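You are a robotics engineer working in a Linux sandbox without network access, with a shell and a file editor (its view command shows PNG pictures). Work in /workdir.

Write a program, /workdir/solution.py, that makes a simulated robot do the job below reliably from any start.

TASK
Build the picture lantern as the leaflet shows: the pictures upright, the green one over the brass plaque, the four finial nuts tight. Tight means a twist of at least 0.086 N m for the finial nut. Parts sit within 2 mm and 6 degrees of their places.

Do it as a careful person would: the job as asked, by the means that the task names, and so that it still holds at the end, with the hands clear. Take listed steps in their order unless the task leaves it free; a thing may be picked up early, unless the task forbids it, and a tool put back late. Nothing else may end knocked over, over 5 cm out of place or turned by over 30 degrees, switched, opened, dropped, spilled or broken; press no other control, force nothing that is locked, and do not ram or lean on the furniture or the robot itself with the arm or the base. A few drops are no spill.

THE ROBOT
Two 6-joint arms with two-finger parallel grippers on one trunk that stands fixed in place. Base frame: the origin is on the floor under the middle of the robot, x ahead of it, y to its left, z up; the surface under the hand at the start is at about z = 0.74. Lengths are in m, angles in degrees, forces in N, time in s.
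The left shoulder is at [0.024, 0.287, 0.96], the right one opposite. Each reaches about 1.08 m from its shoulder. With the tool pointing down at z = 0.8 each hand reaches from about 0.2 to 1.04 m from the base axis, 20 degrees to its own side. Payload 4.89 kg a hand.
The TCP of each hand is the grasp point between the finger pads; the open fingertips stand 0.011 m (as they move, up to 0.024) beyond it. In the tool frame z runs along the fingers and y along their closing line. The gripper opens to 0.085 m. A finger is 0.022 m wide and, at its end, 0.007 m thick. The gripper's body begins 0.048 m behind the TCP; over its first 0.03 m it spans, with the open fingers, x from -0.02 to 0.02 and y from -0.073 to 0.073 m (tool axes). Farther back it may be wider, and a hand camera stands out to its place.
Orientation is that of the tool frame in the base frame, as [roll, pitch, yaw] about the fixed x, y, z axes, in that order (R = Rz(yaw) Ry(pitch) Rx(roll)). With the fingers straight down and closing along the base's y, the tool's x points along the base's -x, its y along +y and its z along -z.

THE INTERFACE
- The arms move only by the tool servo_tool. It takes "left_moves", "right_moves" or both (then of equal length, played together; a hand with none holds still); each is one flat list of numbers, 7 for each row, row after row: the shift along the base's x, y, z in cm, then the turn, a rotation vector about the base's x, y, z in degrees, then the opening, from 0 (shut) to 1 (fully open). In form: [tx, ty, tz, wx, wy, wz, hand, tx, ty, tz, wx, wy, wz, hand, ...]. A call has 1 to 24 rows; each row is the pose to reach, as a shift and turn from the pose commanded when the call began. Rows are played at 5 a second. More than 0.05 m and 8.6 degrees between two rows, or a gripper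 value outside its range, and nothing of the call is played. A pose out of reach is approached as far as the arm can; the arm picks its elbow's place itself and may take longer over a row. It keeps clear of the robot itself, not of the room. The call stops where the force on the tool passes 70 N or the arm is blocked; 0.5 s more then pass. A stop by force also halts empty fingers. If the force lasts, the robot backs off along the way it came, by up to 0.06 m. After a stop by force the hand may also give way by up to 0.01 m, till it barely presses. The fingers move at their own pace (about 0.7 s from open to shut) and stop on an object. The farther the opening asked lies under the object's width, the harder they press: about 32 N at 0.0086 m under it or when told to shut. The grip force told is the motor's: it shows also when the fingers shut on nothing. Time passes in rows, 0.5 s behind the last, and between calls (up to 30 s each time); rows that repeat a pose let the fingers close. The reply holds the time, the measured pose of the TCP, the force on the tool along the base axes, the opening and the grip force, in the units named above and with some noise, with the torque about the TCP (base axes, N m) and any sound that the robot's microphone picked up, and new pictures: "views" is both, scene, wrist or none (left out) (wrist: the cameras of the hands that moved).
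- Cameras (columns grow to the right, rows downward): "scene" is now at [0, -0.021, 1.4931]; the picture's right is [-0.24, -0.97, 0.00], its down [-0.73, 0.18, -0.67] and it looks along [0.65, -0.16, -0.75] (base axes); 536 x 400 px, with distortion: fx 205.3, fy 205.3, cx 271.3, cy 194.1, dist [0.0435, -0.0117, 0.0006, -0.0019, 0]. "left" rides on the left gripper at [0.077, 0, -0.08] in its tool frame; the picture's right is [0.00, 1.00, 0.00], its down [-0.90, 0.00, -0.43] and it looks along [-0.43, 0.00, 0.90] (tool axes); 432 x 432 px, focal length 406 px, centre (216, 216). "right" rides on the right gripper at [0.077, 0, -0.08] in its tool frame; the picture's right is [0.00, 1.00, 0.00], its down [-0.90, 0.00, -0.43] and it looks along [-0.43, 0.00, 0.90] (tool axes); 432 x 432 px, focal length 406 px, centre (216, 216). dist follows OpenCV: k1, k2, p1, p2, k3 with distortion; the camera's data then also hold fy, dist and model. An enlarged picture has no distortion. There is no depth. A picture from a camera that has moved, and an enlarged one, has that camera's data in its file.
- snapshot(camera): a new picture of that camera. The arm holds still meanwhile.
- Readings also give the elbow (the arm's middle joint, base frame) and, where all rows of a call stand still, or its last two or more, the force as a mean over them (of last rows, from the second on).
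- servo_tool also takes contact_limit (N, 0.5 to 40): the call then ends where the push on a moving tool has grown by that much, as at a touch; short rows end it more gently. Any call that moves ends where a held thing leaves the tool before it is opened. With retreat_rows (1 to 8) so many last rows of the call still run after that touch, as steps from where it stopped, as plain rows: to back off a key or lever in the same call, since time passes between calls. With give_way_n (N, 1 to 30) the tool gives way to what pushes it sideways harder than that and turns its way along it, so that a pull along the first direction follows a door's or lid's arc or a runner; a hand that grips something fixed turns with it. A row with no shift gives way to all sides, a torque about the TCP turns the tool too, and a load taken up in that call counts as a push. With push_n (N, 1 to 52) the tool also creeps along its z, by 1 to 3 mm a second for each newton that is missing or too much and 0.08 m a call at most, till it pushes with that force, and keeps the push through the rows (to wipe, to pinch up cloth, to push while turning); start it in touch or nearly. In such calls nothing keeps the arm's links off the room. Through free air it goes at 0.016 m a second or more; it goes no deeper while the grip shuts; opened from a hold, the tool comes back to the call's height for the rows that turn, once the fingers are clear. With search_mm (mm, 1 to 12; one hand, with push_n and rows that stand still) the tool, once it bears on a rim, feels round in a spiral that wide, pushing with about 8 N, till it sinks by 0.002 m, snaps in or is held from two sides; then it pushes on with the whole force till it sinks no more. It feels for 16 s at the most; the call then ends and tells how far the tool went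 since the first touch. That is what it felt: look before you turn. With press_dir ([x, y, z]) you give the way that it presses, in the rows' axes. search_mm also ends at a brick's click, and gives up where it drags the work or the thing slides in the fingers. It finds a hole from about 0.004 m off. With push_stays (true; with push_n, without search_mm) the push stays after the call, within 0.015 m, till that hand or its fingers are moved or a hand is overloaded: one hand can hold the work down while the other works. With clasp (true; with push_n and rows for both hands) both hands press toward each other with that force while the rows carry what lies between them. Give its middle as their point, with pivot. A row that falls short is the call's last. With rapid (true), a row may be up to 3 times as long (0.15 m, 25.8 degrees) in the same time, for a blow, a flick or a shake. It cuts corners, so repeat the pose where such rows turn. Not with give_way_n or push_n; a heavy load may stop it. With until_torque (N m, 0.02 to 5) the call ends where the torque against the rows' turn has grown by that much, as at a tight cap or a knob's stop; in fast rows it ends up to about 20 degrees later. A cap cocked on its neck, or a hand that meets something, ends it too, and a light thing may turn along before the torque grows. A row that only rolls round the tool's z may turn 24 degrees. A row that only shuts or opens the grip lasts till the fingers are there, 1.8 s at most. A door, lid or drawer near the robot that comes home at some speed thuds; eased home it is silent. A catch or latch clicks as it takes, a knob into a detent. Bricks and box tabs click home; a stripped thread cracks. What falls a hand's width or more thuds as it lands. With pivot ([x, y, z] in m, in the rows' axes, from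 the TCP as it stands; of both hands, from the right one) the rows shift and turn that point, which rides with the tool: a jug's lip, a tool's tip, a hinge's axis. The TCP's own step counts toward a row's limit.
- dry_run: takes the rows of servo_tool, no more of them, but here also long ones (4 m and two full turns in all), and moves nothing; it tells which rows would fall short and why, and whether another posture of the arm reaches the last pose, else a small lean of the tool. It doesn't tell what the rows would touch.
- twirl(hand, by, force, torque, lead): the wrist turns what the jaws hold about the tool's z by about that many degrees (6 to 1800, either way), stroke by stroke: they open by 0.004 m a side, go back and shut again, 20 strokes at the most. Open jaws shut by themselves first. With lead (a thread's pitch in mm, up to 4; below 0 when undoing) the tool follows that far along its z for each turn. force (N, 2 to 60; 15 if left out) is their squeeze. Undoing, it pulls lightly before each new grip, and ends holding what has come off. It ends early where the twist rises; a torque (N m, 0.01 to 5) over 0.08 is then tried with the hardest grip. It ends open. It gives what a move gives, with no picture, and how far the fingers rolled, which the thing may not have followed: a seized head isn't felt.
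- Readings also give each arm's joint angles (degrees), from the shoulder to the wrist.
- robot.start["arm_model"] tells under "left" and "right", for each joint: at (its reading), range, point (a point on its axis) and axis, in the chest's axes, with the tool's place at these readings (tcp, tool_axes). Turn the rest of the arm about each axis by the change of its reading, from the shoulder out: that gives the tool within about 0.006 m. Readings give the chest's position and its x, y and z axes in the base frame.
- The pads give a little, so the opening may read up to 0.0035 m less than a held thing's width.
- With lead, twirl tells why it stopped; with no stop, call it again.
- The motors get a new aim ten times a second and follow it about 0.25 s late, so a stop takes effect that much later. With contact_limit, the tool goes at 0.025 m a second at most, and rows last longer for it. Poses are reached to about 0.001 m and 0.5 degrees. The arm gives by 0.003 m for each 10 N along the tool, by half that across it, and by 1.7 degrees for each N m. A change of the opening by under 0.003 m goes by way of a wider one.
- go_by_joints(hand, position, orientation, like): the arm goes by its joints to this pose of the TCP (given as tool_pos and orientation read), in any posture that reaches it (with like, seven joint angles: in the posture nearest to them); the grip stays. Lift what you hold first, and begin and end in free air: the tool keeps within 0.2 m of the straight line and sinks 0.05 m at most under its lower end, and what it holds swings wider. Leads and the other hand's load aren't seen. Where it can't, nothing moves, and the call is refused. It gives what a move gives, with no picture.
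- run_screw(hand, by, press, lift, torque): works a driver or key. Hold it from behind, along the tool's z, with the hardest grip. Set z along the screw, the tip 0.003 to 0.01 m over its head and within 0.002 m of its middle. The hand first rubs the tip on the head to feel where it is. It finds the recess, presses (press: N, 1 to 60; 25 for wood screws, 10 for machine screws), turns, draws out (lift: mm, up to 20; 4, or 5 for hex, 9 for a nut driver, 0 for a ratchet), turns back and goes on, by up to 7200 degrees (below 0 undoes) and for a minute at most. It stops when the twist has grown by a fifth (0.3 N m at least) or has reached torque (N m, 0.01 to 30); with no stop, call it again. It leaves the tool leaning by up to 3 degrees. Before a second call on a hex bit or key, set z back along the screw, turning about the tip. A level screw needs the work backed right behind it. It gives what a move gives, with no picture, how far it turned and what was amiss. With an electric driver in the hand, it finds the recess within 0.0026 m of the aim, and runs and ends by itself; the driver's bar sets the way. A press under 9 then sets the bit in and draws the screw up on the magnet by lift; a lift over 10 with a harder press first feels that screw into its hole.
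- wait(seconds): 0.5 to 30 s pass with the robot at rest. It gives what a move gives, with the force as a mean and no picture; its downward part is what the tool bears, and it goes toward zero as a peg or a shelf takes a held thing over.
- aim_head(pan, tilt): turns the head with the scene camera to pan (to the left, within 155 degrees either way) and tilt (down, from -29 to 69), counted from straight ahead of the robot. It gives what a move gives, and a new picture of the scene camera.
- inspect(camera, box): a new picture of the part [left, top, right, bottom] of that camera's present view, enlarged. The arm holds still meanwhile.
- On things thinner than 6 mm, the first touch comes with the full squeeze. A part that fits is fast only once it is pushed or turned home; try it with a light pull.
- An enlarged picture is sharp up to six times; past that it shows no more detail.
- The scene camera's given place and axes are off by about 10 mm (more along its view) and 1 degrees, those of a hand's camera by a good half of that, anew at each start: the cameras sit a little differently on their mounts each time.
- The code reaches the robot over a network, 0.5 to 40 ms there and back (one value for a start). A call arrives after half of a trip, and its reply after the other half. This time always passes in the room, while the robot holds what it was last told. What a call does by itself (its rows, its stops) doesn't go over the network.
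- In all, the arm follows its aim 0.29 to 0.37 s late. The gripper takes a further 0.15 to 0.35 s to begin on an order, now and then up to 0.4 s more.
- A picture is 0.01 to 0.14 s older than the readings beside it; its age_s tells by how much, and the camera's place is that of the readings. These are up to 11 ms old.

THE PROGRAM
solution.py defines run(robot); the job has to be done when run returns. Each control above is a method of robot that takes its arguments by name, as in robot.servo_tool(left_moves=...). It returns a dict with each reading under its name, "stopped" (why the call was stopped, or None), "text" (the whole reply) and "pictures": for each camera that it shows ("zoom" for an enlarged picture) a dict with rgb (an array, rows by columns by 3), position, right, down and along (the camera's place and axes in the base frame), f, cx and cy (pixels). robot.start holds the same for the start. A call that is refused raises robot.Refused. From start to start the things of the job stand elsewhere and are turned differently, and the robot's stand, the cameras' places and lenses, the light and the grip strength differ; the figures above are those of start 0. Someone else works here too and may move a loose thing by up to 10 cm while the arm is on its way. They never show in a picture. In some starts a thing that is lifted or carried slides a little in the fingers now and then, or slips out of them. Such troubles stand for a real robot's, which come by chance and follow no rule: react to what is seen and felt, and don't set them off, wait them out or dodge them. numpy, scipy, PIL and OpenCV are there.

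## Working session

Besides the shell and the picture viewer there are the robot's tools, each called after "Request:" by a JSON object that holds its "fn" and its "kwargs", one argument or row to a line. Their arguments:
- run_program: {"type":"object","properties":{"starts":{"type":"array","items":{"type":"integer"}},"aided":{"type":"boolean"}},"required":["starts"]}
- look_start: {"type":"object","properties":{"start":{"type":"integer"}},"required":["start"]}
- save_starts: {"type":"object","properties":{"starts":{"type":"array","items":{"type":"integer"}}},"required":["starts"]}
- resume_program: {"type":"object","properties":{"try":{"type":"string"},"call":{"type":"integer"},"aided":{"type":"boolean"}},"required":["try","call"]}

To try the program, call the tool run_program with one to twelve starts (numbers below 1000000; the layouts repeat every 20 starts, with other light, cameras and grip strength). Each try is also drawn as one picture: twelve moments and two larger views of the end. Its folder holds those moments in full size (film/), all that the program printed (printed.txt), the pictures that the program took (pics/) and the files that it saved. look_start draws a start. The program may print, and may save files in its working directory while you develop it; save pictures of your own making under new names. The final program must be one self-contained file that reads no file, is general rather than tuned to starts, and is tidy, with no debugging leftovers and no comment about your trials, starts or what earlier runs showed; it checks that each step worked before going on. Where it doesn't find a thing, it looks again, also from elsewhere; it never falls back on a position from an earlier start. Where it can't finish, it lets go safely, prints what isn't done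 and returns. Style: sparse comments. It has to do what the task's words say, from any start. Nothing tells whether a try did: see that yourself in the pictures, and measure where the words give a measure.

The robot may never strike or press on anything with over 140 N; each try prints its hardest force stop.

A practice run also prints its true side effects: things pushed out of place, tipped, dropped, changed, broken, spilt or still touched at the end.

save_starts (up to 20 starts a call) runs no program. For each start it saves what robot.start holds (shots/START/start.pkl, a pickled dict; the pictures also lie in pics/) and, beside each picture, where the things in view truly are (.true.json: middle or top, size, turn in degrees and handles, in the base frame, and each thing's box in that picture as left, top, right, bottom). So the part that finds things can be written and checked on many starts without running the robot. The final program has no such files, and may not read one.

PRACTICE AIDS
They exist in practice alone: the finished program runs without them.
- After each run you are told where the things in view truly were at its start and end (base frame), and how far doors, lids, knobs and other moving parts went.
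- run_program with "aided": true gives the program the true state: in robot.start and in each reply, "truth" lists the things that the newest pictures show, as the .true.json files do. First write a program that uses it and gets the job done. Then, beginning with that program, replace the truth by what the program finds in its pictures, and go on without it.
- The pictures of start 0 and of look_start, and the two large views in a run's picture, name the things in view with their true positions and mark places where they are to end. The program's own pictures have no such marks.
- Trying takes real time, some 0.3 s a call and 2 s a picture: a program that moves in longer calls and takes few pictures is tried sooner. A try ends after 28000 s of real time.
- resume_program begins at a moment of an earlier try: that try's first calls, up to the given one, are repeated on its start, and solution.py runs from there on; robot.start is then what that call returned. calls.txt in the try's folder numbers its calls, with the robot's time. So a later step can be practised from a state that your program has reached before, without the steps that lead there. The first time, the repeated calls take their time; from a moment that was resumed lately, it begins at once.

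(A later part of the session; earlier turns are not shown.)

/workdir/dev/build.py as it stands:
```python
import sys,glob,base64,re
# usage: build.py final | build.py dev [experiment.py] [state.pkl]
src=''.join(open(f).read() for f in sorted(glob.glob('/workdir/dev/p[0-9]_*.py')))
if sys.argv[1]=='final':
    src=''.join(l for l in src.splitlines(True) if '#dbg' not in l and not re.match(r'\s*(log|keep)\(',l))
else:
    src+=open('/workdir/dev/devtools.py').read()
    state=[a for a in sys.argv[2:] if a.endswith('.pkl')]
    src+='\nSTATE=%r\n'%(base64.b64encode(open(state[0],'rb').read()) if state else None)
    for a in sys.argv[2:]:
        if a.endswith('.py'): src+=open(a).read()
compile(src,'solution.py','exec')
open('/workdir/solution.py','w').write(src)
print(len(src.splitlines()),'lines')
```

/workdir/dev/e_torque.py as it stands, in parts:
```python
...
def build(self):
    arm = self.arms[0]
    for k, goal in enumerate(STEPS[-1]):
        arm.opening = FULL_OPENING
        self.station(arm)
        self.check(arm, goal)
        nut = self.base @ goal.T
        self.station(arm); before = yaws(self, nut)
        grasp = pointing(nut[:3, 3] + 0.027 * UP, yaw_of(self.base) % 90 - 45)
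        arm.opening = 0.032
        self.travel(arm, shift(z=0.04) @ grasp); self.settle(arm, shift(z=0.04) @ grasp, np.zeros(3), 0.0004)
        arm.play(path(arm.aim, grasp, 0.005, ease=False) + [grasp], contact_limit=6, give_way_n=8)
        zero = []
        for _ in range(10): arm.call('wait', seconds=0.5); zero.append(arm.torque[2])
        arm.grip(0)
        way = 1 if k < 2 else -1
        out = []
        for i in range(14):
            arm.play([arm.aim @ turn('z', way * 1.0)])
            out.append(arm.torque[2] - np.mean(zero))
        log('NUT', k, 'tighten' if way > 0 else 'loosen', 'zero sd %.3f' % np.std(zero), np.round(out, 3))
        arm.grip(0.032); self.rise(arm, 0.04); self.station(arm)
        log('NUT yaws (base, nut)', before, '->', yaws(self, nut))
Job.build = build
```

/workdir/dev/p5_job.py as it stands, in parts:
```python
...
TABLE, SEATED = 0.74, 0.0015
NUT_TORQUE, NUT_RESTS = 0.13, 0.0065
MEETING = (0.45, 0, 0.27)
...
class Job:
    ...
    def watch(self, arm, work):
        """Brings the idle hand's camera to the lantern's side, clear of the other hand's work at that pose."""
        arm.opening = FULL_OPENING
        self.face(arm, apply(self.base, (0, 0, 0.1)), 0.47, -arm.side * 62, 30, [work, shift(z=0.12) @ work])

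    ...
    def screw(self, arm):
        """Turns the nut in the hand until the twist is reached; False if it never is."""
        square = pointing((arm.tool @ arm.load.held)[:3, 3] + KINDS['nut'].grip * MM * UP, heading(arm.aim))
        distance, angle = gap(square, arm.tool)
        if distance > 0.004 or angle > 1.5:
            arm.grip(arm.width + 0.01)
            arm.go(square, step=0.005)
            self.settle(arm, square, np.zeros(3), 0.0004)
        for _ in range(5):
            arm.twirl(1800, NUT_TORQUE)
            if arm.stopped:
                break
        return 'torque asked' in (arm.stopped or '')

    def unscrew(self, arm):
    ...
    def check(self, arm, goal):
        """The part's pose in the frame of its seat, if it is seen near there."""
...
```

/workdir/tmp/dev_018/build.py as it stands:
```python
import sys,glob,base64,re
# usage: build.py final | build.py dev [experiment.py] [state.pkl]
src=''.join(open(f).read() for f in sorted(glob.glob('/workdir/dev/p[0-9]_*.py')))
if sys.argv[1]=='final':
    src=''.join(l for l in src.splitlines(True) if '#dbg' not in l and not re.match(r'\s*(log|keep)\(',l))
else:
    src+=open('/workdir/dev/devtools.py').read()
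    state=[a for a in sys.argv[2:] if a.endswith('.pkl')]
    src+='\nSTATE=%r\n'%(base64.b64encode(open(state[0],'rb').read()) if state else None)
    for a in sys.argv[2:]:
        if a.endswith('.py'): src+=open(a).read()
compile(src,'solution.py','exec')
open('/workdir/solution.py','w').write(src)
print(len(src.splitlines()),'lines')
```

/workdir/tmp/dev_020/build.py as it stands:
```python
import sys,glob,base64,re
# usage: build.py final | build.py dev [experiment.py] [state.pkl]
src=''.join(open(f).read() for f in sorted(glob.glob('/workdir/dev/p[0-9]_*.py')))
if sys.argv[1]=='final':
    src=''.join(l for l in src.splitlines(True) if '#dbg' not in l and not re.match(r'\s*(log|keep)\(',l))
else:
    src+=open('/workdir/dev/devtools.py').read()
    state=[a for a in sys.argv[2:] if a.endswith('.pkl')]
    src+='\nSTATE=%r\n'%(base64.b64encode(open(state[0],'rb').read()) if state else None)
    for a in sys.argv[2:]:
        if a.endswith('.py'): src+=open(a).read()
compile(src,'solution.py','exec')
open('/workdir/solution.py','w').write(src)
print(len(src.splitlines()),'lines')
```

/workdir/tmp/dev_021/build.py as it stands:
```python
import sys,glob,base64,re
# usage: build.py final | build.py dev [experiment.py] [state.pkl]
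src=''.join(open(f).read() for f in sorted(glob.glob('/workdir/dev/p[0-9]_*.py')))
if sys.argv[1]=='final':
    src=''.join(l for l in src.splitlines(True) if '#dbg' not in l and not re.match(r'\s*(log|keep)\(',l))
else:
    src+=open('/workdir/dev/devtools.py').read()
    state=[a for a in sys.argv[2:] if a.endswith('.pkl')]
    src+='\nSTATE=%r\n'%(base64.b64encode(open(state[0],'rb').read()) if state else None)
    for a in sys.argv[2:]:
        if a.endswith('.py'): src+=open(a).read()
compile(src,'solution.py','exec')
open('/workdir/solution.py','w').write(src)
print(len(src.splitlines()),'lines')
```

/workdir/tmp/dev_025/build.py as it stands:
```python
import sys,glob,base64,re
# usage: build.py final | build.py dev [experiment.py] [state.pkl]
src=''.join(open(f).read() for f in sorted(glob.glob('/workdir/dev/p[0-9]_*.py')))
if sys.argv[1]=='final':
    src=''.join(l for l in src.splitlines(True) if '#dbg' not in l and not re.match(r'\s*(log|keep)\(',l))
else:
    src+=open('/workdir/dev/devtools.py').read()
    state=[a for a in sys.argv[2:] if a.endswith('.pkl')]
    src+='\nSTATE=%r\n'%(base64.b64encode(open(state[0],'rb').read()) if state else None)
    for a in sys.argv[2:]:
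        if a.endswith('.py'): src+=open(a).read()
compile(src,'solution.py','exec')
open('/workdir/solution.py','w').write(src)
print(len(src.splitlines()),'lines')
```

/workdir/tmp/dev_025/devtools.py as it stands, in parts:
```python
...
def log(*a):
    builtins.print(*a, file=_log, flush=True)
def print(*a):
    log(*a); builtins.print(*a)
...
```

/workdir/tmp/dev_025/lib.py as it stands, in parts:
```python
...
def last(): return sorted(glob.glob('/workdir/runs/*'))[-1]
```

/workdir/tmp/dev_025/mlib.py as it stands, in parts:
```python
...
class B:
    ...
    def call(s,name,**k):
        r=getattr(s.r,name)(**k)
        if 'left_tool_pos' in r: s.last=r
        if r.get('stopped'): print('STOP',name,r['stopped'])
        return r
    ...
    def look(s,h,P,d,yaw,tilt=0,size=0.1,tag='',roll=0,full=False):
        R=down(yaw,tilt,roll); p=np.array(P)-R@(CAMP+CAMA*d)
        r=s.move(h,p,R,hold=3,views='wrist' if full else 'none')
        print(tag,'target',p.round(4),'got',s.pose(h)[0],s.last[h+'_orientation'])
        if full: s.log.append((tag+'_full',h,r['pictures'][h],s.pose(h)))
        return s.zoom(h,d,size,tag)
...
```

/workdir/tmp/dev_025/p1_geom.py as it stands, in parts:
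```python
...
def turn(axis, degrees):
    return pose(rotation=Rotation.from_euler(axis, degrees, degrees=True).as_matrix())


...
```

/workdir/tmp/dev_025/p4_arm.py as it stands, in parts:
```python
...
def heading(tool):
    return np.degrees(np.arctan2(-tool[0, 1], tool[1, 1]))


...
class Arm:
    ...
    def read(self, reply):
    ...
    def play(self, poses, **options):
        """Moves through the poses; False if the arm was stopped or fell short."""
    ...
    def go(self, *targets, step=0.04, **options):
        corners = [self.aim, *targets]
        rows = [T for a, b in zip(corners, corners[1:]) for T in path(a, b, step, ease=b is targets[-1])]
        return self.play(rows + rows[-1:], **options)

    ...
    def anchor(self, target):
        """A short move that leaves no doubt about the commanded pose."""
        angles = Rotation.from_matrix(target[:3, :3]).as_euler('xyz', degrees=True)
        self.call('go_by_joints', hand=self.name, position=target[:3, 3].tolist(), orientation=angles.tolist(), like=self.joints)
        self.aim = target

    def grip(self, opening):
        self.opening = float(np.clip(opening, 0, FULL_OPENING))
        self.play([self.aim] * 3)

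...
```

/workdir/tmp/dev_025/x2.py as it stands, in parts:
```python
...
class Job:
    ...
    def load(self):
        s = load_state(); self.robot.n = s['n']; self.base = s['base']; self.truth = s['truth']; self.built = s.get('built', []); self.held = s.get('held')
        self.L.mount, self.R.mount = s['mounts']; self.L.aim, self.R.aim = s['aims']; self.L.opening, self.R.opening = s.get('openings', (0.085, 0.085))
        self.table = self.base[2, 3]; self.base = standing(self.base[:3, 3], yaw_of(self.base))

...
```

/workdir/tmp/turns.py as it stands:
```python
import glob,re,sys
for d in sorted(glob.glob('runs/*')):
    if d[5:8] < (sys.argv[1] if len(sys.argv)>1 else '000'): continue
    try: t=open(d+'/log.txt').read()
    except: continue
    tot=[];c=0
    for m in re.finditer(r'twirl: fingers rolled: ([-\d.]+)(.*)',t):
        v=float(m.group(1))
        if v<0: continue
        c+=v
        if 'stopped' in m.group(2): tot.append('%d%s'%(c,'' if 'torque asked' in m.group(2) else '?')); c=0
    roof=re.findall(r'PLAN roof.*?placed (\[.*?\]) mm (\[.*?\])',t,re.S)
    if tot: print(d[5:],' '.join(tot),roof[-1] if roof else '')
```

Request:
{"fn": "resume_program", "kwargs": {
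  "try": "026_start147",
  "call": 427,
  "aided": true
}}

```text
start 147: the program ran to its end; ended at 1739 s after 182 calls; force stops 0; side effects: none; picture: runs/027_start147/film.png
truly, at the start (base frame, m): lantern base middle [0.611, 0.1, 0.799], turned -82.0 degrees; battery tea light middle [0.555, 0.346, 0.758], turned 131.0 degrees; diffuser tube middle [0.501, 0.23, 0.77], turned -12.0 degrees; corner post middle [0.784, -0.095, 0.792], turned -91.0 degrees; corner post middle [0.784, -0.14, 0.792], turned -91.0 degrees; corner post middle [0.783, -0.185, 0.792], turned -91.0 degrees; corner post middle [0.782, -0.23, 0.792], turned -91.0 degrees; spring panel middle [0.662, 0.349, 0.786], turned 0.0 degrees; summer panel middle [0.661, 0.453, 0.786], turned 0.0 degrees; autumn panel middle [0.662, 0.297, 0.786], turned 0.0 degrees; winter panel middle [0.662, 0.404, 0.786], turned 0.0 degrees; lantern roof middle [0.565, -0.1, 0.76], turned -47.0 degrees; finial nut middle [0.727, 0.513, 0.752], turned 33.0 degrees; finial nut middle [0.602, 0.407, 0.752], turned 173.0 degrees; finial nut middle [0.54, 0.488, 0.752], turned -150.0 degrees; finial nut middle [0.57, 0.258, 0.752], turned -89.0 degrees
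truly, at the end (base frame, m): lantern base middle [0.61, 0.101, 0.799], turned -83.0 degrees; battery tea light middle [0.612, 0.101, 0.774], turned 136.0 degrees; corner post middle [0.656, 0.066, 0.8], turned -173.0 degrees; corner post middle [0.576, 0.057, 0.8], turned -84.0 degrees; corner post middle [0.567, 0.136, 0.8], turned -83.0 degrees; spring panel middle [0.572, 0.097, 0.801], turned -83.0 degrees; summer panel middle [0.615, 0.061, 0.801], turned 7.0 degrees; autumn panel middle [0.652, 0.105, 0.801], turned -83.0 degrees; winter panel middle [0.606, 0.14, 0.801], turned 7.0 degrees; lantern roof middle [0.611, 0.101, 0.864], turned -83.0 degrees; finial nut middle [0.655, 0.066, 0.862], turned 9.0 degrees; finial nut middle [0.646, 0.146, 0.862], turned 145.0 degrees; finial nut middle [0.576, 0.057, 0.862], turned -158.0 degrees; finial nut middle [0.567, 0.136, 0.862], turned -83.0 degrees
```

```bash
cd /workdir; grep NUT runs/027_start147/log.txt; grep -E 'twirl' runs/016_start9/log.txt | head; ls dev tmp | head -100 | tr '\n' ' '
```

```text
NUT 0 tighten zero sd 0.016 [0.109 0.079 0.119 0.109 0.119 0.179 0.129 0.119 0.129 0.139 0.179 0.169 0.149 0.169]
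NUT yaws (base, nut) ([-83.0], [21.0]) -> ([-83.0], [9.0])
NUT 1 tighten zero sd 0.016 [0.156 0.156 0.186 0.146 0.146 0.166 0.076 0.236 0.146 0.126 0.166 0.226 0.146 0.186]
NUT yaws (base, nut) ([-83.0], [153.0]) -> ([-83.0], [144.0])
NUT 2 loosen zero sd 0.016 [-0.066 -0.096 -0.106 -0.126 -0.026 -0.036 -0.036 -0.076 -0.026 -0.076 -0.026 -0.016 -0.026  0.004]
NUT yaws (base, nut) ([-83.0], [-97.0]) -> ([-83.0], [-83.0])
NUT 3 loosen zero sd 0.019 [-0.154 -0.064 -0.114 -0.084 -0.064 -0.104  0.006 -0.094 -0.064 -0.054 -0.084 -0.024 -0.014 -0.024]
NUT yaws (base, nut) ([-83.0], [-171.0]) -> ([-83.0], [-158.0])
   [325] twirl: fingers rolled: 0.0 | strokes: 0 | stopped: the jaws are shut, and hold nothing
   twirl [ 0.51  0.28 13.04] mm [-0.02  0.13  0.18] deg [0.   0.05 0.26] [ 0.02 -0.01  0.02] w 0.0 t 559.3
   [327] twirl: fingers rolled: 0.0 | strokes: 0 | stopped: the jaws are shut, and hold nothing
   twirl [ 0.51  0.28 13.04] mm [-0.02  0.13  0.18] deg [-0.03  0.09  0.15] [0.01 0.02 0.03] w 0.0 t 561.5
   [329] twirl: fingers rolled: 0.0 | strokes: 0 | stopped: the jaws are shut, and hold nothing
   twirl [ 0.51  0.28 13.04] mm [-0.02  0.13  0.18] deg [-0.04  0.1   0.1 ] [ 0.04 -0.01 -0.03] w 0.0 t 563.6
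   [331] twirl: fingers rolled: 0.0 | strokes: 0 | stopped: the jaws are shut, and hold nothing
   twirl [ 0.51  0.28 13.04] mm [-0.02  0.13  0.18] deg [-0.21 -0.22  0.11] [0.01 0.   0.03] w 0.0 t 565.8
   [333] twirl: fingers rolled: 0.0 | strokes: 0 | stopped: the jaws are shut, and hold nothing
   twirl [ 0.51  0.28 13.04] mm [-0.02  0.13  0.18] deg [-0.17  0.17  0.06] [-0.02  0.03  0.  ] w 0.0 t 568.0
dev: build.py devtools.py e_drop.py e_fault.py e_slip.py e_stop.py e_torque.py lib.py meas.py measure1.py measure2.py measure3.py measure4.py measure5.py mlib.py p1_geom.py p2_view.py p3_find.py p4_arm.py p5_job.py sheet.py t1.py x1.py x2.py  tmp: a.png b.png c1.py c2.py c3.py cases cases.py colours.pkl dev_018 dev_020 dev_021 dev_025 e1.py f0.py f1.py f2.py f3.py g1.py g2.py g2a.txt h1.py k1.py k2.py k3.py layouts.py layouts.txt m.py m9_left_cc.pkl m9_left_tc.pkl m9_left_tt.pkl m9_right_cc.pkl m9_right_tc.pkl m9_right_tt.pkl mount_left2.pkl mount_right.pkl mount_right2.pkl o1.txt o2.txt p.py r.py reg.py reg_a.txt reg_b.txt s.py s135.pkl sheet0.png sheet1.png stop.py sum.py survey_mounts.pkl turns.py v.py v1.py v2.py v3.py v4.py v5.py v6.py x.py 
```

```bash
cd /workdir; python3 - <<'E'
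s=open('dev/e_torque.py').read()
a=s.index("        way = 1 if"); b=s.index("        arm.grip(0.032)")
s=s[:a]+'''        out, done = [], 0
        for step in [1] * 4 + [2] * 3 + [4] * 8:
            arm.play([arm.aim @ turn('z', step * f) for f in (0.5, 1)]); done += step
            t = [arm.torque[2]]
            for _ in range(3): arm.call('wait', seconds=0.5); t.append(arm.torque[2])
            out.append('%d:%.3f' % (done, np.mean(t) - np.mean(zero)))
        log('NUT', k, ' '.join(out))
        if k == 0: log(self.robot.last['text'][-1500:], list(self.robot.last))
'''+s[b:]
s=s.replace("range(10)","range(16)")
open('dev/e_torque.py','w').write(s)
E
python3 dev/build.py dev dev/e_torque.py runs/026_start147/state_built15.pkl; python3 - <<'E'
import pickle
print(pickle.load(open('/workdir/runs/026_start147/state_built15.pkl','rb'))['built'])
E
grep -E 'twirl' runs/026_start147/log.txt | cut -c1-150
```

```text
1825 lines
[0, 1, 2, 3, 4, 5, 6, 7, 8, 9, 10, 11, 12, 13, 14]
   [350] twirl: fingers rolled: 1080.0 | strokes: 7
   twirl 1800 [658.   65.4 879.6] mm [-179.3    0.3    8.4] deg 0.0277 [-0.03  0.37  0.16] [-0.01  0.03 -0.01] 763.1
   [351] twirl: fingers rolled: 900.0 | strokes: 6
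   twirl 1800 [658.5  65.8 877.8] mm [179.6  -0.2   8.9] deg 0.0264 [ 0.1  -0.04  0.16] [ 0.03 -0.01  0.03] 826.6
   [352] twirl: fingers rolled: 199.0 | strokes: 4 | stopped: the twist at the wrist rose to the torque asked for
   twirl 1800 [658.8  65.6 877.3] mm [-179.8    0.2  157.6] deg 0.0264 [ 0.07  0.18 -0.1 ] [ 0.03  0.01 -0.01] 862.4
   [373] twirl: fingers rolled: 1070.0 | strokes: 7
   twirl 1800 [646.9 144.7 880.8] mm [-179.2    0.    18.5] deg 0.0275 [0.14 0.3  0.12] [ 0.02 -0.04 -0.01] 966.4
   [374] twirl: fingers rolled: 900.0 | strokes: 6
   twirl 1800 [647.4 145.4 878.4] mm [179.9  -0.2  18.4] deg 0.0275 [ 0.06  0.29 -0.07] [0.   0.02 0.  ] 1029.6
   [375] twirl: fingers rolled: 199.0 | strokes: 4 | stopped: the twist at the wrist rose to the torque asked for
   twirl 1800 [647.1 146.4 878.5] mm [179.7   0.3 169.7] deg 0.0275 [-0.06  0.02  0.17] [0.01 0.03 0.03] 1065.0
   [396] twirl: fingers rolled: 1080.0 | strokes: 7
   twirl 1800 [567.9 134.8 880.1] mm [-179.5    0.4    8.8] deg 0.0276 [-0.05  0.06 -0.06] [-0.01  0.01  0.04] 1167.8
   [397] twirl: fingers rolled: 900.0 | strokes: 6
   twirl 1800 [567.2 135.8 878.9] mm [-179.5   -0.3    9.1] deg 0.0265 [ 0.02  0.01 -0.14] [-0.02  0.    0.01] 1231.1
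   [398] twirl: fingers rolled: 199.0 | strokes: 4 | stopped: the twist at the wrist rose to the torque asked for
   twirl 1800 [566.3 136.1 878.8] mm [179.4   0.2 158.9] deg 0.0265 [0.14 0.09 0.21] [-0.03  0.01 -0.02] 1265.7
   [420] twirl: fingers rolled: 1080.0 | strokes: 7
   twirl 1800 [577.5  56.3 878.8] mm [-179.8    0.2    8. ] deg 0.0275 [ 0.04 -0.07 -0.18] [0.01 0.   0.  ] 1371.2
   [421] twirl: fingers rolled: 900.0 | strokes: 6
   twirl 1800 [576.9  56.5 876.8] mm [179.8  -0.4   8.5] deg 0.0264 [0.   0.05 0.01] [-0.02 -0.02  0.01] 1434.7
   [422] twirl: fingers rolled: 181.0 | strokes: 4 | stopped: the twist at the wrist rose to the torque asked for
   twirl 1800 [576.6  56.5 876.8] mm [180.    0.6 175.7] deg 0.0264 [0.18 0.04 0.14] [-0.02 -0.01  0.03] 1469.2
```

Request:
{"fn": "resume_program", "kwargs": {
  "try": "026_start147",
  "call": 427,
  "aided": true
}}

```text
start 147: the program ran to its end; ended at 1953 s after 385 calls; force stops 0; side effects: none; picture: runs/028_start147/film.png
truly, at the start (base frame, m): lantern base middle [0.611, 0.1, 0.799], turned -82.0 degrees; battery tea light middle [0.555, 0.346, 0.758], turned 131.0 degrees; diffuser tube middle [0.501, 0.23, 0.77], turned -12.0 degrees; corner post middle [0.784, -0.095, 0.792], turned -91.0 degrees; corner post middle [0.784, -0.14, 0.792], turned -91.0 degrees; corner post middle [0.783, -0.185, 0.792], turned -91.0 degrees; corner post middle [0.782, -0.23, 0.792], turned -91.0 degrees; spring panel middle [0.662, 0.349, 0.786], turned 0.0 degrees; summer panel middle [0.661, 0.453, 0.786], turned 0.0 degrees; autumn panel middle [0.662, 0.297, 0.786], turned 0.0 degrees; winter panel middle [0.662, 0.404, 0.786], turned 0.0 degrees; lantern roof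 middle [0.565, -0.1, 0.76], turned -47.0 degrees; finial nut middle [0.727, 0.513, 0.752], turned 33.0 degrees; finial nut middle [0.602, 0.407, 0.752], turned 173.0 degrees; finial nut middle [0.54, 0.488, 0.752], turned -150.0 degrees; finial nut middle [0.57, 0.258, 0.752], turned -89.0 degrees
truly, at the end (base frame, m): lantern base middle [0.608, 0.097, 0.799], turned -113.0 degrees; corner post middle [0.63, 0.044, 0.8], turned 157.0 degrees; corner post middle [0.556, 0.076, 0.8], turned -113.0 degrees; corner post middle [0.587, 0.149, 0.8], turned -113.0 degrees; spring panel middle [0.572, 0.112, 0.801], turned -113.0 degrees; summer panel middle [0.592, 0.06, 0.801], turned -23.0 degrees; lantern roof middle [0.609, 0.097, 0.864], turned -113.0 degrees; finial nut middle [0.63, 0.045, 0.862], turned -32.0 degrees; finial nut middle [0.661, 0.118, 0.862], turned 104.0 degrees; finial nut middle [0.556, 0.076, 0.862], turned 135.0 degrees; finial nut middle [0.587, 0.149, 0.862], turned -150.0 degrees
```

```bash
cd /workdir; grep -v -E 'base by|placed|face|settle' runs/028_start147/log.txt | cut -c1-600
```

```text
   perched [ 0.02 -0.11 10.11] mm [ 2.09  0.22 -0.1 ] deg 0.09 50
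   perched [-0.84  1.22  9.06] mm [-0.24  0.17 -0.6 ] deg 0.12 51
   perched [ 0.71 -0.51  8.69] mm [ 1.73 -1.38  0.18] deg 0.09 48
NUT 0 1:0.033 2:0.060 3:0.047 4:0.058 6:0.055 8:0.050 10:0.087 14:0.130 18:0.043 22:0.073 26:0.000 30:0.047 34:0.077 38:0.123 42:0.113
time_s: 1591.4
left_tool_pos: [0.6557, 0.066, 0.876]
left_orientation: [-180.0, 0.0, 100.2]
left_force: [-0.8, 0.1, 3.1]
left_mean force: [-0.21, -0.13, 3.46]
left_ft_torque: [-0.02, -0.02, 0.02]
left_grip_width: 0.0178
left_finger_force: 43.8
left_joint angles: [19.6, 34.2, 0.0, 85.4, 119.6, 90.0, -60.2]
left_elbow: [0.2799, 0.3329, 1.3099]
right_tool_pos: [0.4805, -0.147, 1.0751]
right_orientation: [-179.8, 29.9, -118.0]
right_force: [0.5, -0.1, -0.3]
right_mean force: [-0.13, -0.05, -0.25]
right_ft_torque: [-0.03, 0.02, -0.02]
right_grip_width: 0.0851
right_finger_force: 0.1
right_joint angles: [5.0, -12.5, 0.0, 120.3, 125.4, 65.4, -53.1]
right_elbow: [-0.0328, -0.4206, 1.3754]
chest position: [-0.0001, -0.0, 0.9598]
chest axes: [[1.0, 0.0, 0.0001], [0.0, 1.0, 0.0], [-0.0001, 0.0, 1.0]]
head pan, tilt: [12.0, 51.5] ['stopped', 'text', 'time_s', 'left_tool_pos', 'left_orientation', 'left_force', 'left_mean force', 'left_ft_torque', 'left_grip_width', 'left_finger_force', 'left_joint angles', 'left_elbow', 'right_tool_pos', 'right_orientation', 'right_force', 'right_mean force', 'right_ft_torque', 'right_grip_width', 'right_finger_force', 'right_joint angles', 'right_elbow', 'chest position', 'chest axes', 'head pan, tilt', 'truth', 'pictures']
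NUT yaws (base, nut) ([-83.0], [21.0]) -> ([-83.0], [-2.0])
   perched [-0.  0. 10.] mm [0. 0. 0.] deg 0.0 0
   perched [ 0. -0. 10.] mm [0. 0. 0.] deg 0.0 0
   perched [ 0.  0. 10.] mm [0. 0. 0.] deg 0.0 0
NUT 1 1:0.051 2:0.018 3:0.061 4:0.028 6:0.061 8:0.108 10:0.103 14:0.078 18:0.146 22:0.123 26:0.096 30:0.138 34:0.118 38:0.103 42:0.128
NUT yaws (base, nut) ([-83.0], [153.0]) -> ([-96.0], [121.0])
   perched [ 0.02 -0.43  9.6 ] mm [ 1.15 -1.79  0.12] deg 0.15 59
   perched [ 8.37 -1.18  5.02] mm [ 2.5   1.45 -1.17] deg 0.4 87
NUT 2 1:0.056 2:0.029 3:0.046 4:0.049 6:0.084 8:0.084 10:0.061 14:0.056 18:0.021 22:0.054 26:0.096 30:0.079 34:0.129 38:0.129 42:0.164
NUT yaws (base, nut) ([-96.0], [-109.0]) -> ([-97.0], [-134.0])
   perched [ 0.  0. 10.] mm [0. 0. 0.] deg 0.0 0
NUT 3 1:0.080 2:0.035 3:0.037 4:0.028 6:0.083 8:0.100 10:0.085 14:0.150 18:0.150 22:0.120 26:0.148 30:0.065 34:0.117 38:0.125 42:0.193
NUT yaws (base, nut) ([-97.0], [176.0]) -> ([-113.0], [135.0])
TRUTH base [0.608, 0.097, 0.799] y-113 t0; post [0.63, 0.044, 0.8] y157 t0; post [0.556, 0.076, 0.8] y-113 t0; post [0.587, 0.149, 0.8] y-113 t0; green panel [0.572, 0.112, 0.801] y-113 t0; yellow panel [0.592, 0.06, 0.801] y-23 t0; roof [0.609, 0.097, 0.864] y-113 t0; nut [0.63, 0.045, 0.862] y-32 t0; nut [0.661, 0.118, 0.862] y104 t0; nut [0.556, 0.076, 0.862] y135 t0; nut [0.587, 0.149, 0.862] y-150 t0
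```

```bash
cd /workdir; python3 - <<'E'
s=open('dev/e_torque.py').read()
a=s.index("        zero = []"); b=s.index("        arm.grip(0.032); self.rise")
s=s[:a]+'''        out = []
        for limit in (0.086, 0.10, 0.12, 0.14, 0.16, 0.18):
            arm.grip(0)
            h = heading(arm.tool)
            arm.play([arm.aim @ turn('z', 0.75 * i) for i in range(1, 25)], until_torque=limit)
            rolled, stopped = h - heading(arm.tool), bool(arm.stopped)
            arm.grip(0.028)
            arm.other.look()
            T = self.robot.truth
            out.append('%.3f: rolled %.1f %s base %s nut %s' % (limit, rolled, 'S' if stopped else '-', [t['yaw'] for t in T if t['name'] == 'lantern base'], [t['yaw'] for t in T if t['name'] == 'finial nut' and np.hypot(*(np.array(t['centre'][:2]) - nut[:2, 3])) < 0.02]))
        log('NUT', k, '\\n   '.join([''] + out))
'''+s[b:]
s=s.replace("        arm.opening = 0.032\n","        arm.opening = 0.032\n        self.watch(arm.other, grasp)\n")
s=s.replace("self.check(arm, goal)","self.built.remove(goal); self.check(arm, goal); self.built.append(goal)")
open('dev/e_torque.py','w').write(s)
E
python3 dev/build.py dev dev/e_torque.py runs/026_start147/state_built15.pkl
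```

```text
1826 lines
```

Request:
{"fn": "resume_program", "kwargs": {
  "try": "026_start147",
  "call": 427,
  "aided": true
}}

```text
start 147: the program ran to its end; ended at 1724 s after 154 calls; force stops 0; side effects: none; picture: runs/029_start147/film.png
truly, at the start (base frame, m): lantern base middle [0.611, 0.1, 0.799], turned -82.0 degrees; battery tea light middle [0.555, 0.346, 0.758], turned 131.0 degrees; diffuser tube middle [0.501, 0.23, 0.77], turned -12.0 degrees; corner post middle [0.784, -0.095, 0.792], turned -91.0 degrees; corner post middle [0.784, -0.14, 0.792], turned -91.0 degrees; corner post middle [0.783, -0.185, 0.792], turned -91.0 degrees; corner post middle [0.782, -0.23, 0.792], turned -91.0 degrees; spring panel middle [0.662, 0.349, 0.786], turned 0.0 degrees; summer panel middle [0.661, 0.453, 0.786], turned 0.0 degrees; autumn panel middle [0.662, 0.297, 0.786], turned 0.0 degrees; winter panel middle [0.662, 0.404, 0.786], turned 0.0 degrees; lantern roof middle [0.565, -0.1, 0.76], turned -47.0 degrees; finial nut middle [0.727, 0.513, 0.752], turned 33.0 degrees; finial nut middle [0.602, 0.407, 0.752], turned 173.0 degrees; finial nut middle [0.54, 0.488, 0.752], turned -150.0 degrees; finial nut middle [0.57, 0.258, 0.752], turned -89.0 degrees
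truly, at the end (base frame, m): lantern base middle [0.61, 0.101, 0.799], turned -84.0 degrees; corner post middle [0.654, 0.065, 0.8], turned -174.0 degrees; corner post middle [0.574, 0.057, 0.8], turned -85.0 degrees; corner post middle [0.566, 0.137, 0.8], turned -84.0 degrees; spring panel middle [0.571, 0.098, 0.801], turned -84.0 degrees; summer panel middle [0.614, 0.061, 0.801], turned 6.0 degrees; lantern roof middle [0.61, 0.101, 0.864], turned -84.0 degrees; finial nut middle [0.654, 0.065, 0.862], turned 11.0 degrees; finial nut middle [0.646, 0.145, 0.862], turned 148.0 degrees; finial nut middle [0.574, 0.057, 0.862], turned 180.0 degrees; finial nut middle [0.566, 0.137, 0.862], turned -110.0 degrees
```

```bash
cd /workdir; grep -v -E 'base by|placed|face|settle|TRUTH|servo_tool' runs/029_start147/log.txt | cut -c1-200;  grep servo_tool runs/029_start147/log.txt | head -3
```

```text
NUT 0 
   0.086: rolled 0.4 S base [-83.0] nut [21.0]
   0.100: rolled 0.7 S base [-83.0] nut [20.0]
   0.120: rolled 1.0 S base [-83.0] nut [19.0]
   0.140: rolled 5.8 S base [-83.0] nut [14.0]
   0.160: rolled 1.3 S base [-84.0] nut [13.0]
   0.180: rolled 1.4 S base [-84.0] nut [12.0]
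NUT yaws (base, nut) ([-83.0], [21.0]) -> ([-84.0], [12.0])
NUT 1 
   0.086: rolled 0.4 S base [-84.0] nut [152.0]
   0.100: rolled 0.5 S base [-84.0] nut [153.0]
   0.120: rolled 0.6 S base [-84.0] nut [153.0]
   0.140: rolled 0.8 S base [-84.0] nut [153.0]
   0.160: rolled 0.4 S base [-84.0] nut [153.0]
   0.180: rolled 7.0 S base [-84.0] nut [148.0]
NUT yaws (base, nut) ([-84.0], [152.0]) -> ([-84.0], [148.0])
NUT 2 
   0.086: rolled 0.5 S base [-84.0] nut [-97.0]
   0.100: rolled 0.5 S base [-84.0] nut [-98.0]
   0.120: rolled 0.6 S base [-84.0] nut [-98.0]
   0.140: rolled 6.2 S base [-84.0] nut [-104.0]
   0.160: rolled 0.7 S base [-83.0] nut [-104.0]
   0.180: rolled 18.1 - base [-84.0] nut [-110.0]
NUT yaws (base, nut) ([-84.0], [-97.0]) -> ([-84.0], [-110.0])
NUT 3 
   0.086: rolled 6.2 S base [-84.0] nut [-177.0]
   0.100: rolled 0.4 S base [-84.0] nut [-178.0]
   0.120: rolled 0.3 S base [-84.0] nut [-178.0]
   0.140: rolled 0.5 S base [-84.0] nut [-178.0]
   0.160: rolled 0.9 S base [-84.0] nut [-179.0]
   0.180: rolled 1.0 S base [-84.0] nut [180.0]
NUT yaws (base, nut) ([-84.0], [-171.0]) -> ([-84.0], [180.0])
   [440] servo_tool: stopped in row 3 (left hand): the torque grew by the amount asked; the commanded pose is now the measured one
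   [444] servo_tool: stopped in row 3 (left hand): the torque grew by the amount asked; the commanded pose is now the measured one
   [448] servo_tool: stopped in row 4 (left hand): the torque grew by the amount asked; the commanded pose is now the measured one
```

```bash
cd /workdir; grep -l REFUSED runs/*/log.txt | tr '\n' ' '; grep -h REFUSED runs/0[2]*/log.txt | head -5; python3 - <<'E'
p='dev/p5_job.py'; s=open(p).read()
s=s.replace("""        return 'torque asked' in (arm.stopped or '')
""","""        if 'torque asked' not in (arm.stopped or ''):
            return False
        arm.grip(0)
        arm.play([arm.aim @ turn('z', 0.75 * k) for k in range(1, 15)], until_torque=SNUG_TORQUE)
        log('   snug', arm.stopped, arm.torque)
        return True
""")
s=s.replace("NUT_TORQUE, NUT_RESTS = 0.13, 0.0065","NUT_TORQUE, SNUG_TORQUE, NUT_RESTS = 0.13, 0.17, 0.0065")
s=s.replace("Turns the nut in the hand until the twist is reached; False if it never is.","Runs the nut in the hand down until the twist is reached, then snugs it slowly; False if it never gets tight.")
open(p,'w').write(s)
p='dev/p4_arm.py'; s=open(p).read()
s=s.replace("""        self.call('go_by_joints', hand=self.name, position=target[:3, 3].tolist(), orientation=angles.tolist(), like=self.joints)
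        self.aim = target
""","""        try:
            self.call('go_by_joints', hand=self.name, position=target[:3, 3].tolist(), orientation=angles.tolist(), like=self.joints)
            self.aim = target
        except self.robot.Refused:
            self.go(target)
""")
open(p,'w').write(s)
E
python3 dev/build.py dev
```

```text
runs/018_start104/log.txt 1801 lines
```

Request:
{"fn": "run_program", "kwargs": {
  "starts": [152,153,154,155,156,157],
  "aided": true
}}

```text
start 152: the program ran to its end; ended at 1395 s after 407 calls; force stops 0; side effects: none; picture: runs/030_start152/film.png
truly, at the start (base frame, m): lantern base middle [0.734, 0.041, 0.799], turned -80.0 degrees; battery tea light middle [0.63, -0.177, 0.758], turned -8.0 degrees; diffuser tube middle [0.75, -0.112, 0.77], turned 19.0 degrees; corner post middle [0.851, -0.214, 0.792], turned -121.0 degrees; corner post middle [0.828, -0.253, 0.792], turned -121.0 degrees; corner post middle [0.805, -0.291, 0.792], turned -121.0 degrees; corner post middle [0.782, -0.33, 0.792], turned -121.0 degrees; spring panel middle [0.773, 0.222, 0.786], turned -1.0 degrees; summer panel middle [0.776, 0.326, 0.786], turned -1.0 degrees; autumn panel middle [0.772, 0.17, 0.786], turned -1.0 degrees; winter panel middle [0.775, 0.277, 0.786], turned -1.0 degrees; lantern roof middle [0.619, -0.305, 0.76], turned 170.0 degrees; finial nut middle [0.668, 0.185, 0.752], turned -164.0 degrees; finial nut middle [0.519, 0.243, 0.752], turned -16.0 degrees; peg board middle [0.816, -0.272, 0.755], turned -121.0 degrees; panel rack middle [0.774, 0.25, 0.752], turned -91.0 degrees
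truly, at the end (base frame, m): lantern base middle [0.733, 0.045, 0.799], turned -80.0 degrees; corner post middle [0.687, 0.077, 0.8], turned -169.0 degrees; corner post middle [0.702, -0.002, 0.8], turned -80.0 degrees; corner post middle [0.78, 0.012, 0.8], turned -81.0 degrees; spring panel middle [0.695, 0.037, 0.801], turned -79.0 degrees; summer panel middle [0.741, 0.005, 0.801], turned 10.0 degrees; autumn panel middle [0.773, 0.052, 0.801], turned -80.0 degrees; winter panel middle [0.726, 0.084, 0.801], turned 10.0 degrees; lantern roof middle [0.734, 0.045, 0.864], turned -169.0 degrees; finial nut middle [0.766, 0.091, 0.862], turned -77.0 degrees; finial nut middle [0.78, 0.013, 0.862], turned 179.0 degrees; finial nut middle [0.701, -0.002, 0.862], turned -122.0 degrees; finial nut middle [0.687, 0.077, 0.862], turned -25.0 degrees

start 153: the program ran to its end; ended at 1458 s after 407 calls; force stops 0; side effects: none; picture: runs/030_start153/film.png
truly, at the start (base frame, m): lantern base middle [0.713, 0.061, 0.799], turned 65.0 degrees; battery tea light middle [0.55, 0.008, 0.758], turned -53.0 degrees; diffuser tube middle [0.646, 0.211, 0.77], turned -69.0 degrees; corner post middle [0.785, -0.064, 0.792], turned -91.0 degrees; corner post middle [0.784, -0.109, 0.792], turned -91.0 degrees; corner post middle [0.783, -0.154, 0.792], turned -91.0 degrees; corner post middle [0.782, -0.199, 0.792], turned -91.0 degrees; spring panel middle [0.719, 0.347, 0.786], turned -8.0 degrees; summer panel middle [0.733, 0.45, 0.786], turned -8.0 degrees; autumn panel middle [0.711, 0.296, 0.786], turned -8.0 degrees; winter panel middle [0.726, 0.401, 0.786], turned -8.0 degrees; lantern roof middle [0.618, -0.14, 0.76], turned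 -142.0 degrees; finial nut middle [0.603, 0.517, 0.752], turned 131.0 degrees; finial nut middle [0.839, 0.363, 0.752], turned -7.0 degrees; finial nut middle [0.609, 0.285, 0.752], turned 82.0 degrees; finial nut middle [0.505, 0.314, 0.752], turned -54.0 degrees
truly, at the end (base frame, m): lantern base middle [0.712, 0.06, 0.799], turned 60.0 degrees; diffuser tube middle [0.711, 0.06, 0.79], turned -97.0 degrees; corner post middle [0.656, 0.046, 0.8], turned 150.0 degrees; corner post middle [0.726, 0.006, 0.8], turned -120.0 degrees; corner post middle [0.697, 0.115, 0.8], turned 150.0 degrees; spring panel middle [0.745, 0.04, 0.801], turned 60.0 degrees; summer panel middle [0.731, 0.095, 0.801], turned -30.0 degrees; autumn panel middle [0.677, 0.079, 0.801], turned 60.0 degrees; winter panel middle [0.691, 0.026, 0.801], turned -30.0 degrees; lantern roof middle [0.711, 0.06, 0.864], turned 150.0 degrees; finial nut middle [0.766, 0.075, 0.862], turned 67.0 degrees; finial nut middle [0.657, 0.046, 0.862], turned -70.0 degrees; finial nut middle [0.697, 0.115, 0.862], turned 24.0 degrees; finial nut middle [0.726, 0.006, 0.862], turned -99.0 degrees

start 154: the program ran to its end; ended at 1387 s after 417 calls; force stops 0; side effects: none; picture: runs/030_start154/film.png
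truly, at the start (base frame, m): lantern base middle [0.738, 0.042, 0.799], turned 40.0 degrees; battery tea light middle [0.473, 0.23, 0.758], turned -71.0 degrees; diffuser tube middle [0.51, 0.115, 0.77], turned 38.0 degrees; corner post middle [0.776, -0.083, 0.792], turned -111.0 degrees; corner post middle [0.76, -0.125, 0.792], turned -111.0 degrees; corner post middle [0.744, -0.167, 0.792], turned -111.0 degrees; corner post middle [0.729, -0.209, 0.792], turned -111.0 degrees; spring panel middle [0.645, 0.237, 0.786], turned 7.0 degrees; summer panel middle [0.631, 0.34, 0.786], turned 7.0 degrees; autumn panel middle [0.651, 0.186, 0.786], turned 7.0 degrees; winter panel middle [0.637, 0.292, 0.786], turned 7.0 degrees; lantern roof middle [0.535, -0.127, 0.76], turned -156.0 degrees; finial nut middle [0.621, 0.055, 0.752], turned -30.0 degrees; finial nut middle [0.536, -0.015, 0.752], turned 79.0 degrees; finial nut middle [0.721, 0.446, 0.752], turned 162.0 degrees; panel rack middle [0.641, 0.264, 0.752], turned -83.0 degrees
truly, at the end (base frame, m): lantern base middle [0.736, 0.04, 0.799], turned 36.0 degrees; battery tea light middle [0.735, 0.04, 0.774], turned -32.0 degrees; corner post middle [0.744, 0.096, 0.8], turned -54.0 degrees; corner post middle [0.791, 0.031, 0.8], turned -143.0 degrees; corner post middle [0.679, 0.049, 0.8], turned -144.0 degrees; corner post middle [0.727, -0.016, 0.8], turned -55.0 degrees; spring panel middle [0.759, 0.008, 0.801], turned 36.0 degrees; summer panel middle [0.768, 0.063, 0.801], turned -54.0 degrees; autumn panel middle [0.712, 0.072, 0.801], turned 36.0 degrees; winter panel middle [0.704, 0.016, 0.801], turned -54.0 degrees; lantern roof middle [0.735, 0.04, 0.864], turned -144.0 degrees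; finial nut middle [0.791, 0.031, 0.862], turned -60.0 degrees; finial nut middle [0.744, 0.096, 0.862], turned 89.0 degrees; finial nut middle [0.726, -0.016, 0.862], turned 90.0 degrees; finial nut middle [0.679, 0.049, 0.862], turned 177.0 degrees

start 155: the program ran to its end; ended at 1405 s after 410 calls; force stops 0; side effects: none; picture: runs/030_start155/film.png
truly, at the start (base frame, m): lantern base middle [0.699, 0.158, 0.799], turned -88.0 degrees; battery tea light middle [0.511, 0.189, 0.758], turned 165.0 degrees; diffuser tube middle [0.811, 0.148, 0.77], turned -158.0 degrees; corner post middle [0.74, -0.039, 0.792], turned -65.0 degrees; corner post middle [0.759, -0.08, 0.792], turned -65.0 degrees; corner post middle [0.778, -0.121, 0.792], turned -65.0 degrees; corner post middle [0.797, -0.162, 0.792], turned -65.0 degrees; spring panel middle [0.708, 0.318, 0.786], turned 3.0 degrees; summer panel middle [0.703, 0.422, 0.786], turned 3.0 degrees; autumn panel middle [0.711, 0.266, 0.786], turned 3.0 degrees; winter panel middle [0.705, 0.373, 0.786], turned 3.0 degrees; lantern roof middle [0.496, -0.007, 0.76], turned -53.0 degrees; finial nut middle [0.776, 0.379, 0.752], turned 42.0 degrees; finial nut middle [0.54, 0.26, 0.752], turned -165.0 degrees; finial nut middle [0.552, 0.471, 0.752], turned -108.0 degrees; finial nut middle [0.593, 0.321, 0.752], turned -178.0 degrees
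truly, at the end (base frame, m): lantern base middle [0.698, 0.159, 0.799], turned -89.0 degrees; battery tea light middle [0.699, 0.159, 0.774], turned 160.0 degrees; diffuser tube middle [0.699, 0.159, 0.79], turned -160.0 degrees; corner post middle [0.74, 0.12, 0.8], turned 1.0 degrees; corner post middle [0.66, 0.118, 0.8], turned -88.0 degrees; corner post middle [0.658, 0.198, 0.8], turned 2.0 degrees; spring panel middle [0.659, 0.159, 0.801], turned -89.0 degrees; summer panel middle [0.7, 0.119, 0.801], turned 1.0 degrees; autumn panel middle [0.739, 0.161, 0.801], turned -89.0 degrees; winter panel middle [0.699, 0.199, 0.801], turned 1.0 degrees; lantern roof middle [0.699, 0.16, 0.864], turned -89.0 degrees; finial nut middle [0.738, 0.2, 0.862], turned 20.0 degrees; finial nut middle [0.658, 0.199, 0.862], turned 172.0 degrees; finial nut middle [0.66, 0.119, 0.862], turned -137.0 degrees; finial nut middle [0.74, 0.12, 0.862], turned 170.0 degrees

start 156: the program ran to its end; ended at 1638 s after 525 calls; force stops 0; side effects: none; picture: runs/030_start156/film.png
truly, at the start (base frame, m): lantern base middle [0.602, 0.118, 0.799], turned -112.0 degrees; battery tea light middle [0.383, -0.006, 0.758], turned -136.0 degrees; diffuser tube middle [0.348, 0.102, 0.77], turned -82.0 degrees; corner post middle [0.663, -0.07, 0.792], turned -92.0 degrees; corner post middle [0.661, -0.115, 0.792], turned -92.0 degrees; corner post middle [0.66, -0.16, 0.792], turned -92.0 degrees; corner post middle [0.658, -0.205, 0.792], turned -92.0 degrees; spring panel middle [0.606, 0.353, 0.786], turned -5.0 degrees; summer panel middle [0.616, 0.457, 0.786], turned -5.0 degrees; autumn panel middle [0.602, 0.301, 0.786], turned -5.0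 degrees; winter panel middle [0.611, 0.408, 0.786], turned -5.0 degrees; lantern roof middle [0.474, -0.171, 0.76], turned 139.0 degrees; finial nut middle [0.614, 0.225, 0.752], turned -47.0 degrees; finial nut middle [0.509, 0.324, 0.752], turned 109.0 degrees; finial nut middle [0.71, 0.33, 0.752], turned -165.0 degrees; finial nut middle [0.577, 0.519, 0.752], turned 67.0 degrees
truly, at the end (base frame, m): lantern base middle [0.598, 0.12, 0.799], turned -117.0 degrees; corner post middle [0.544, 0.102, 0.8], turned 153.0 degrees; corner post middle [0.581, 0.173, 0.8], turned -117.0 degrees; corner post middle [0.616, 0.065, 0.8], turned 153.0 degrees; spring panel middle [0.563, 0.137, 0.801], turned 62.0 degrees; summer panel middle [0.58, 0.083, 0.801], turned -28.0 degrees; lantern roof middle [0.599, 0.119, 0.864], turned 153.0 degrees; finial nut middle [0.544, 0.102, 0.862], turned -26.0 degrees; finial nut middle [0.615, 0.066, 0.862], turned 32.0 degrees; finial nut middle [0.652, 0.137, 0.862], turned 147.0 degrees; finial nut middle [0.581, 0.173, 0.862], turned 54.0 degrees
solution.py:1696: UserWarning: Gimbal lock detected. Setting third angle to zero since it is not possible to uniquely determine all angles.
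  plan = self.choose(goals, parts) or self.hold_out(goals, parts)

start 157: the program ran to its end; ended at 1527 s after 463 calls; force stops 0; side effects: none; picture: runs/030_start157/film.png
truly, at the start (base frame, m): lantern base middle [0.65, 0.027, 0.799], turned -121.0 degrees; battery tea light middle [0.568, 0.178, 0.758], turned -74.0 degrees; diffuser tube middle [0.809, -0.012, 0.77], turned -16.0 degrees; corner post middle [0.735, -0.175, 0.792], turned -70.0 degrees; corner post middle [0.75, -0.217, 0.792], turned -70.0 degrees; corner post middle [0.765, -0.26, 0.792], turned -70.0 degrees; corner post middle [0.781, -0.302, 0.792], turned -70.0 degrees; spring panel middle [0.674, 0.206, 0.786], turned -2.0 degrees; summer panel middle [0.678, 0.31, 0.786], turned -2.0 degrees; autumn panel middle [0.672, 0.154, 0.786], turned -2.0 degrees; winter panel middle [0.676, 0.261, 0.786], turned -2.0 degrees; lantern roof middle [0.539, -0.273, 0.76], turned -124.0 degrees; finial nut middle [0.797, 0.141, 0.752], turned -153.0 degrees; finial nut middle [0.781, 0.098, 0.752], turned -80.0 degrees; finial nut middle [0.582, 0.277, 0.752], turned -19.0 degrees; finial nut middle [0.765, 0.454, 0.752], turned 121.0 degrees
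truly, at the end (base frame, m): lantern base middle [0.651, 0.029, 0.799], turned -123.0 degrees; corner post middle [0.708, 0.04, 0.8], turned -123.0 degrees; corner post middle [0.664, -0.027, 0.8], turned -33.0 degrees; corner post middle [0.597, 0.016, 0.8], turned -123.0 degrees; corner post middle [0.64, 0.083, 0.8], turned -33.0 degrees; spring panel middle [0.619, 0.049, 0.801], turned 57.0 degrees; summer panel middle [0.631, -0.006, 0.801], turned -33.0 degrees; winter panel middle [0.674, 0.062, 0.801], turned -33.0 degrees; lantern roof middle [0.653, 0.028, 0.864], turned -123.0 degrees; finial nut middle [0.707, 0.04, 0.862], turned 114.0 degrees; finial nut middle [0.64, 0.083, 0.862], turned -118.0 degrees; finial nut middle [0.664, -0.027, 0.862], turned -74.0 degrees; finial nut middle [0.597, 0.016, 0.862], turned -146.0 degrees
solution.py:1696: UserWarning: Gimbal lock detected. Setting third angle to zero since it is not possible to uniquely determine all angles.
  plan = self.choose(goals, parts) or self.hold_out(goals, parts)
```

```bash
cd /workdir; python3 tmp/sum.py 030; python3 tmp/turns.py 030; grep -h 'snug' runs/030*/log.txt | sed 's/ (.*\[/ [/' | cut -c1-60 | tr '\n' ';'
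```

```text
== 030_start152
   checks 15 max mm 0.65 max deg 1.2 min score 0.72 spot [0.57, 0.57, 0.58] held [0.72, 0.74] wiggles 6
   dyaw 0.0 -0.0 -0.3 0.3 -0.2 0.3 0.0 -0.0 0.0 -0.0 -0.1 -0.5 -0.9 -0.5 2.6 | moved 3.6
== 030_start153
   checks 15 max mm 0.87 max deg 1.6 min score 0.71 spot [0.6, 0.64, 0.64] held [0.7, 0.73] wiggles 5
   dyaw 0.1 -0.1 0.1 -0.0 0.0 0.1 -0.0 -0.1 -0.0 0.0 0.1 -1.3 -1.3 -1.3 -1.0 | moved 1.3
== 030_start154
   checks 15 max mm 1.09 max deg 1.7 min score 0.7 spot [0.55, 0.57, 0.59] held [0.6, 0.68] wiggles 6
   dyaw 0.1 0.0 0.3 0.0 -0.0 0.0 0.1 -0.0 0.0 -0.0 -0.2 0.3 -1.7 -1.2 -1.3 | moved 4.1
== 030_start155
   checks 15 max mm 0.65 max deg 2.0 min score 0.76 spot [0.61, 0.61, 0.61] held [0.74, 0.78] wiggles 5
   dyaw 0.1 -0.0 -0.3 0.4 -0.1 -0.0 0.2 0.0 0.0 -0.0 -0.1 -0.0 -0.1 -0.4 -0.5 | moved 0.7
== 030_start156
   !! travel right stopped in row 11 (right hand): the held thing left the tool; the commanded pose is now the measured one [-102.12 -120.66   -0.09] mm [ -0.09   0.49 -69.0
   !! LOST post call 155
   SIDE post right cost 0.96 heading 76 tilt 1 hold [ 0.  16.9 33.5] mm [90. 90.  0.] deg call 208
   !! not seated 0.011649373597576451
   !! LOST nut call 372
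   checks 15 max mm 0.62 max deg 2.0 min score 0.63 spot [0.0, 0.47, 0.51] held [0.6, 0.63] wiggles 6
   dyaw 0.2 -0.0 0.2 -0.1 -0.1 0.1 0.0 -0.0 -0.0 -0.0 0.2 -0.5 -2.0 -0.6 -2.3 | moved 5.2
== 030_start157
   !! travel left stopped in row 13 (left hand): the held thing left the tool; the commanded pose is now the measured one [ 62.52 147.21   0.28] mm [ -0.3    0.17 -14.81] de
   !! LOST nut call 330
   SIDE nut left cost 1.92 heading 49 tilt 0 hold [ 0.  16.9 -4. ] mm [90. 90.  0.] deg call 415
   checks 15 max mm 0.82 max deg 0.9 min score 0.69 spot [0.51, 0.57, 0.59] held [0.57, 0.73] wiggles 5
   dyaw 0.0 -0.0 0.5 0.0 0.1 -0.0 -0.1 -0.0 0.1 -0.0 -0.0 -0.8 0.3 -0.9 -0.5 | moved 2.0
030_start152 2161 2161 2161 2181 ('[-0.17  0.11  0.34]', '[-0.    0.05  0.13]')
030_start153 2165 2175 2175 2190 ('[ 0.05 -0.07 -0.07]', '[ 0.02 -0.    0.04]')
030_start154 2139 2139 2172 2139 ('[-0.07  0.22 -0.6 ]', '[ 0.12  0.26 -0.17]')
030_start155 2171 2161 2161 2171 ('[-0.14  0.28 -0.13]', '[-0.14  0.19  0.18]')
030_start156 2153 2169 2169 2153 ('[-0.33  0.19  0.45]', '[-0.02  0.04 -0.05]')
030_start157 2178 2168 2143 2170 ('[-0.49  0.62  0.19]', '[-0.03  0.09 -0.13]')
   snug stopped in row 7 [ 0.15 -0.03 -0.07];   snug stopped in row 3 [-0.07 -0.01 -0.09];   snug stopped in row 6 [ 0.07 -0.04 -0.14];   snug stopped in row 3 [-0.07  0.01 -0.17];   snug stopped in row 9 [-0.04  0.05 -0.01];   snug stopped in row 10 [-0.02  0.01 -0.11];   snug stopped in row 11 [-0.14  0.04 -0.05];   snug stopped in row 7 [ 0.13 -0.05 -0.14];   snug stopped in row 4 [ 0.    0.01 -0.15];   snug stopped in row 7 [-0.02 -0.03 -0.02];   snug stopped in row 10 [-0.08 -0.06 -0.11];   snug stopped in row 3 [ 0.   -0.04 -0.19];   snug stopped in row 8 [ 0.12 -0.07 -0.17];   snug stopped in row 11 [-0.09  0.04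 -0.15];   snug stopped in row 10 [-0.05 -0.06 -0.06];   snug stopped in row 4 [ 0.03  0.03 -0.12];   snug stopped in row 3 [-0.08  0.01 -0.17];   snug stopped in row 10 [ 0.03 -0.01 -0.03];   snug stopped in row 9 [ 0.04 -0.01  0.  ];   snug stopped in row 4 [ 0.04 -0.06 -0.15];   snug stopped in row 11 [-0.05  0.   -0.14];   snug stopped in row 9 [ 0.03 -0.02  0.01];   snug stopped in row 6 [-0.08  0.02 -0.14];   snug stopped in row 9 [ 0.19 -0.04 -0.08];
```

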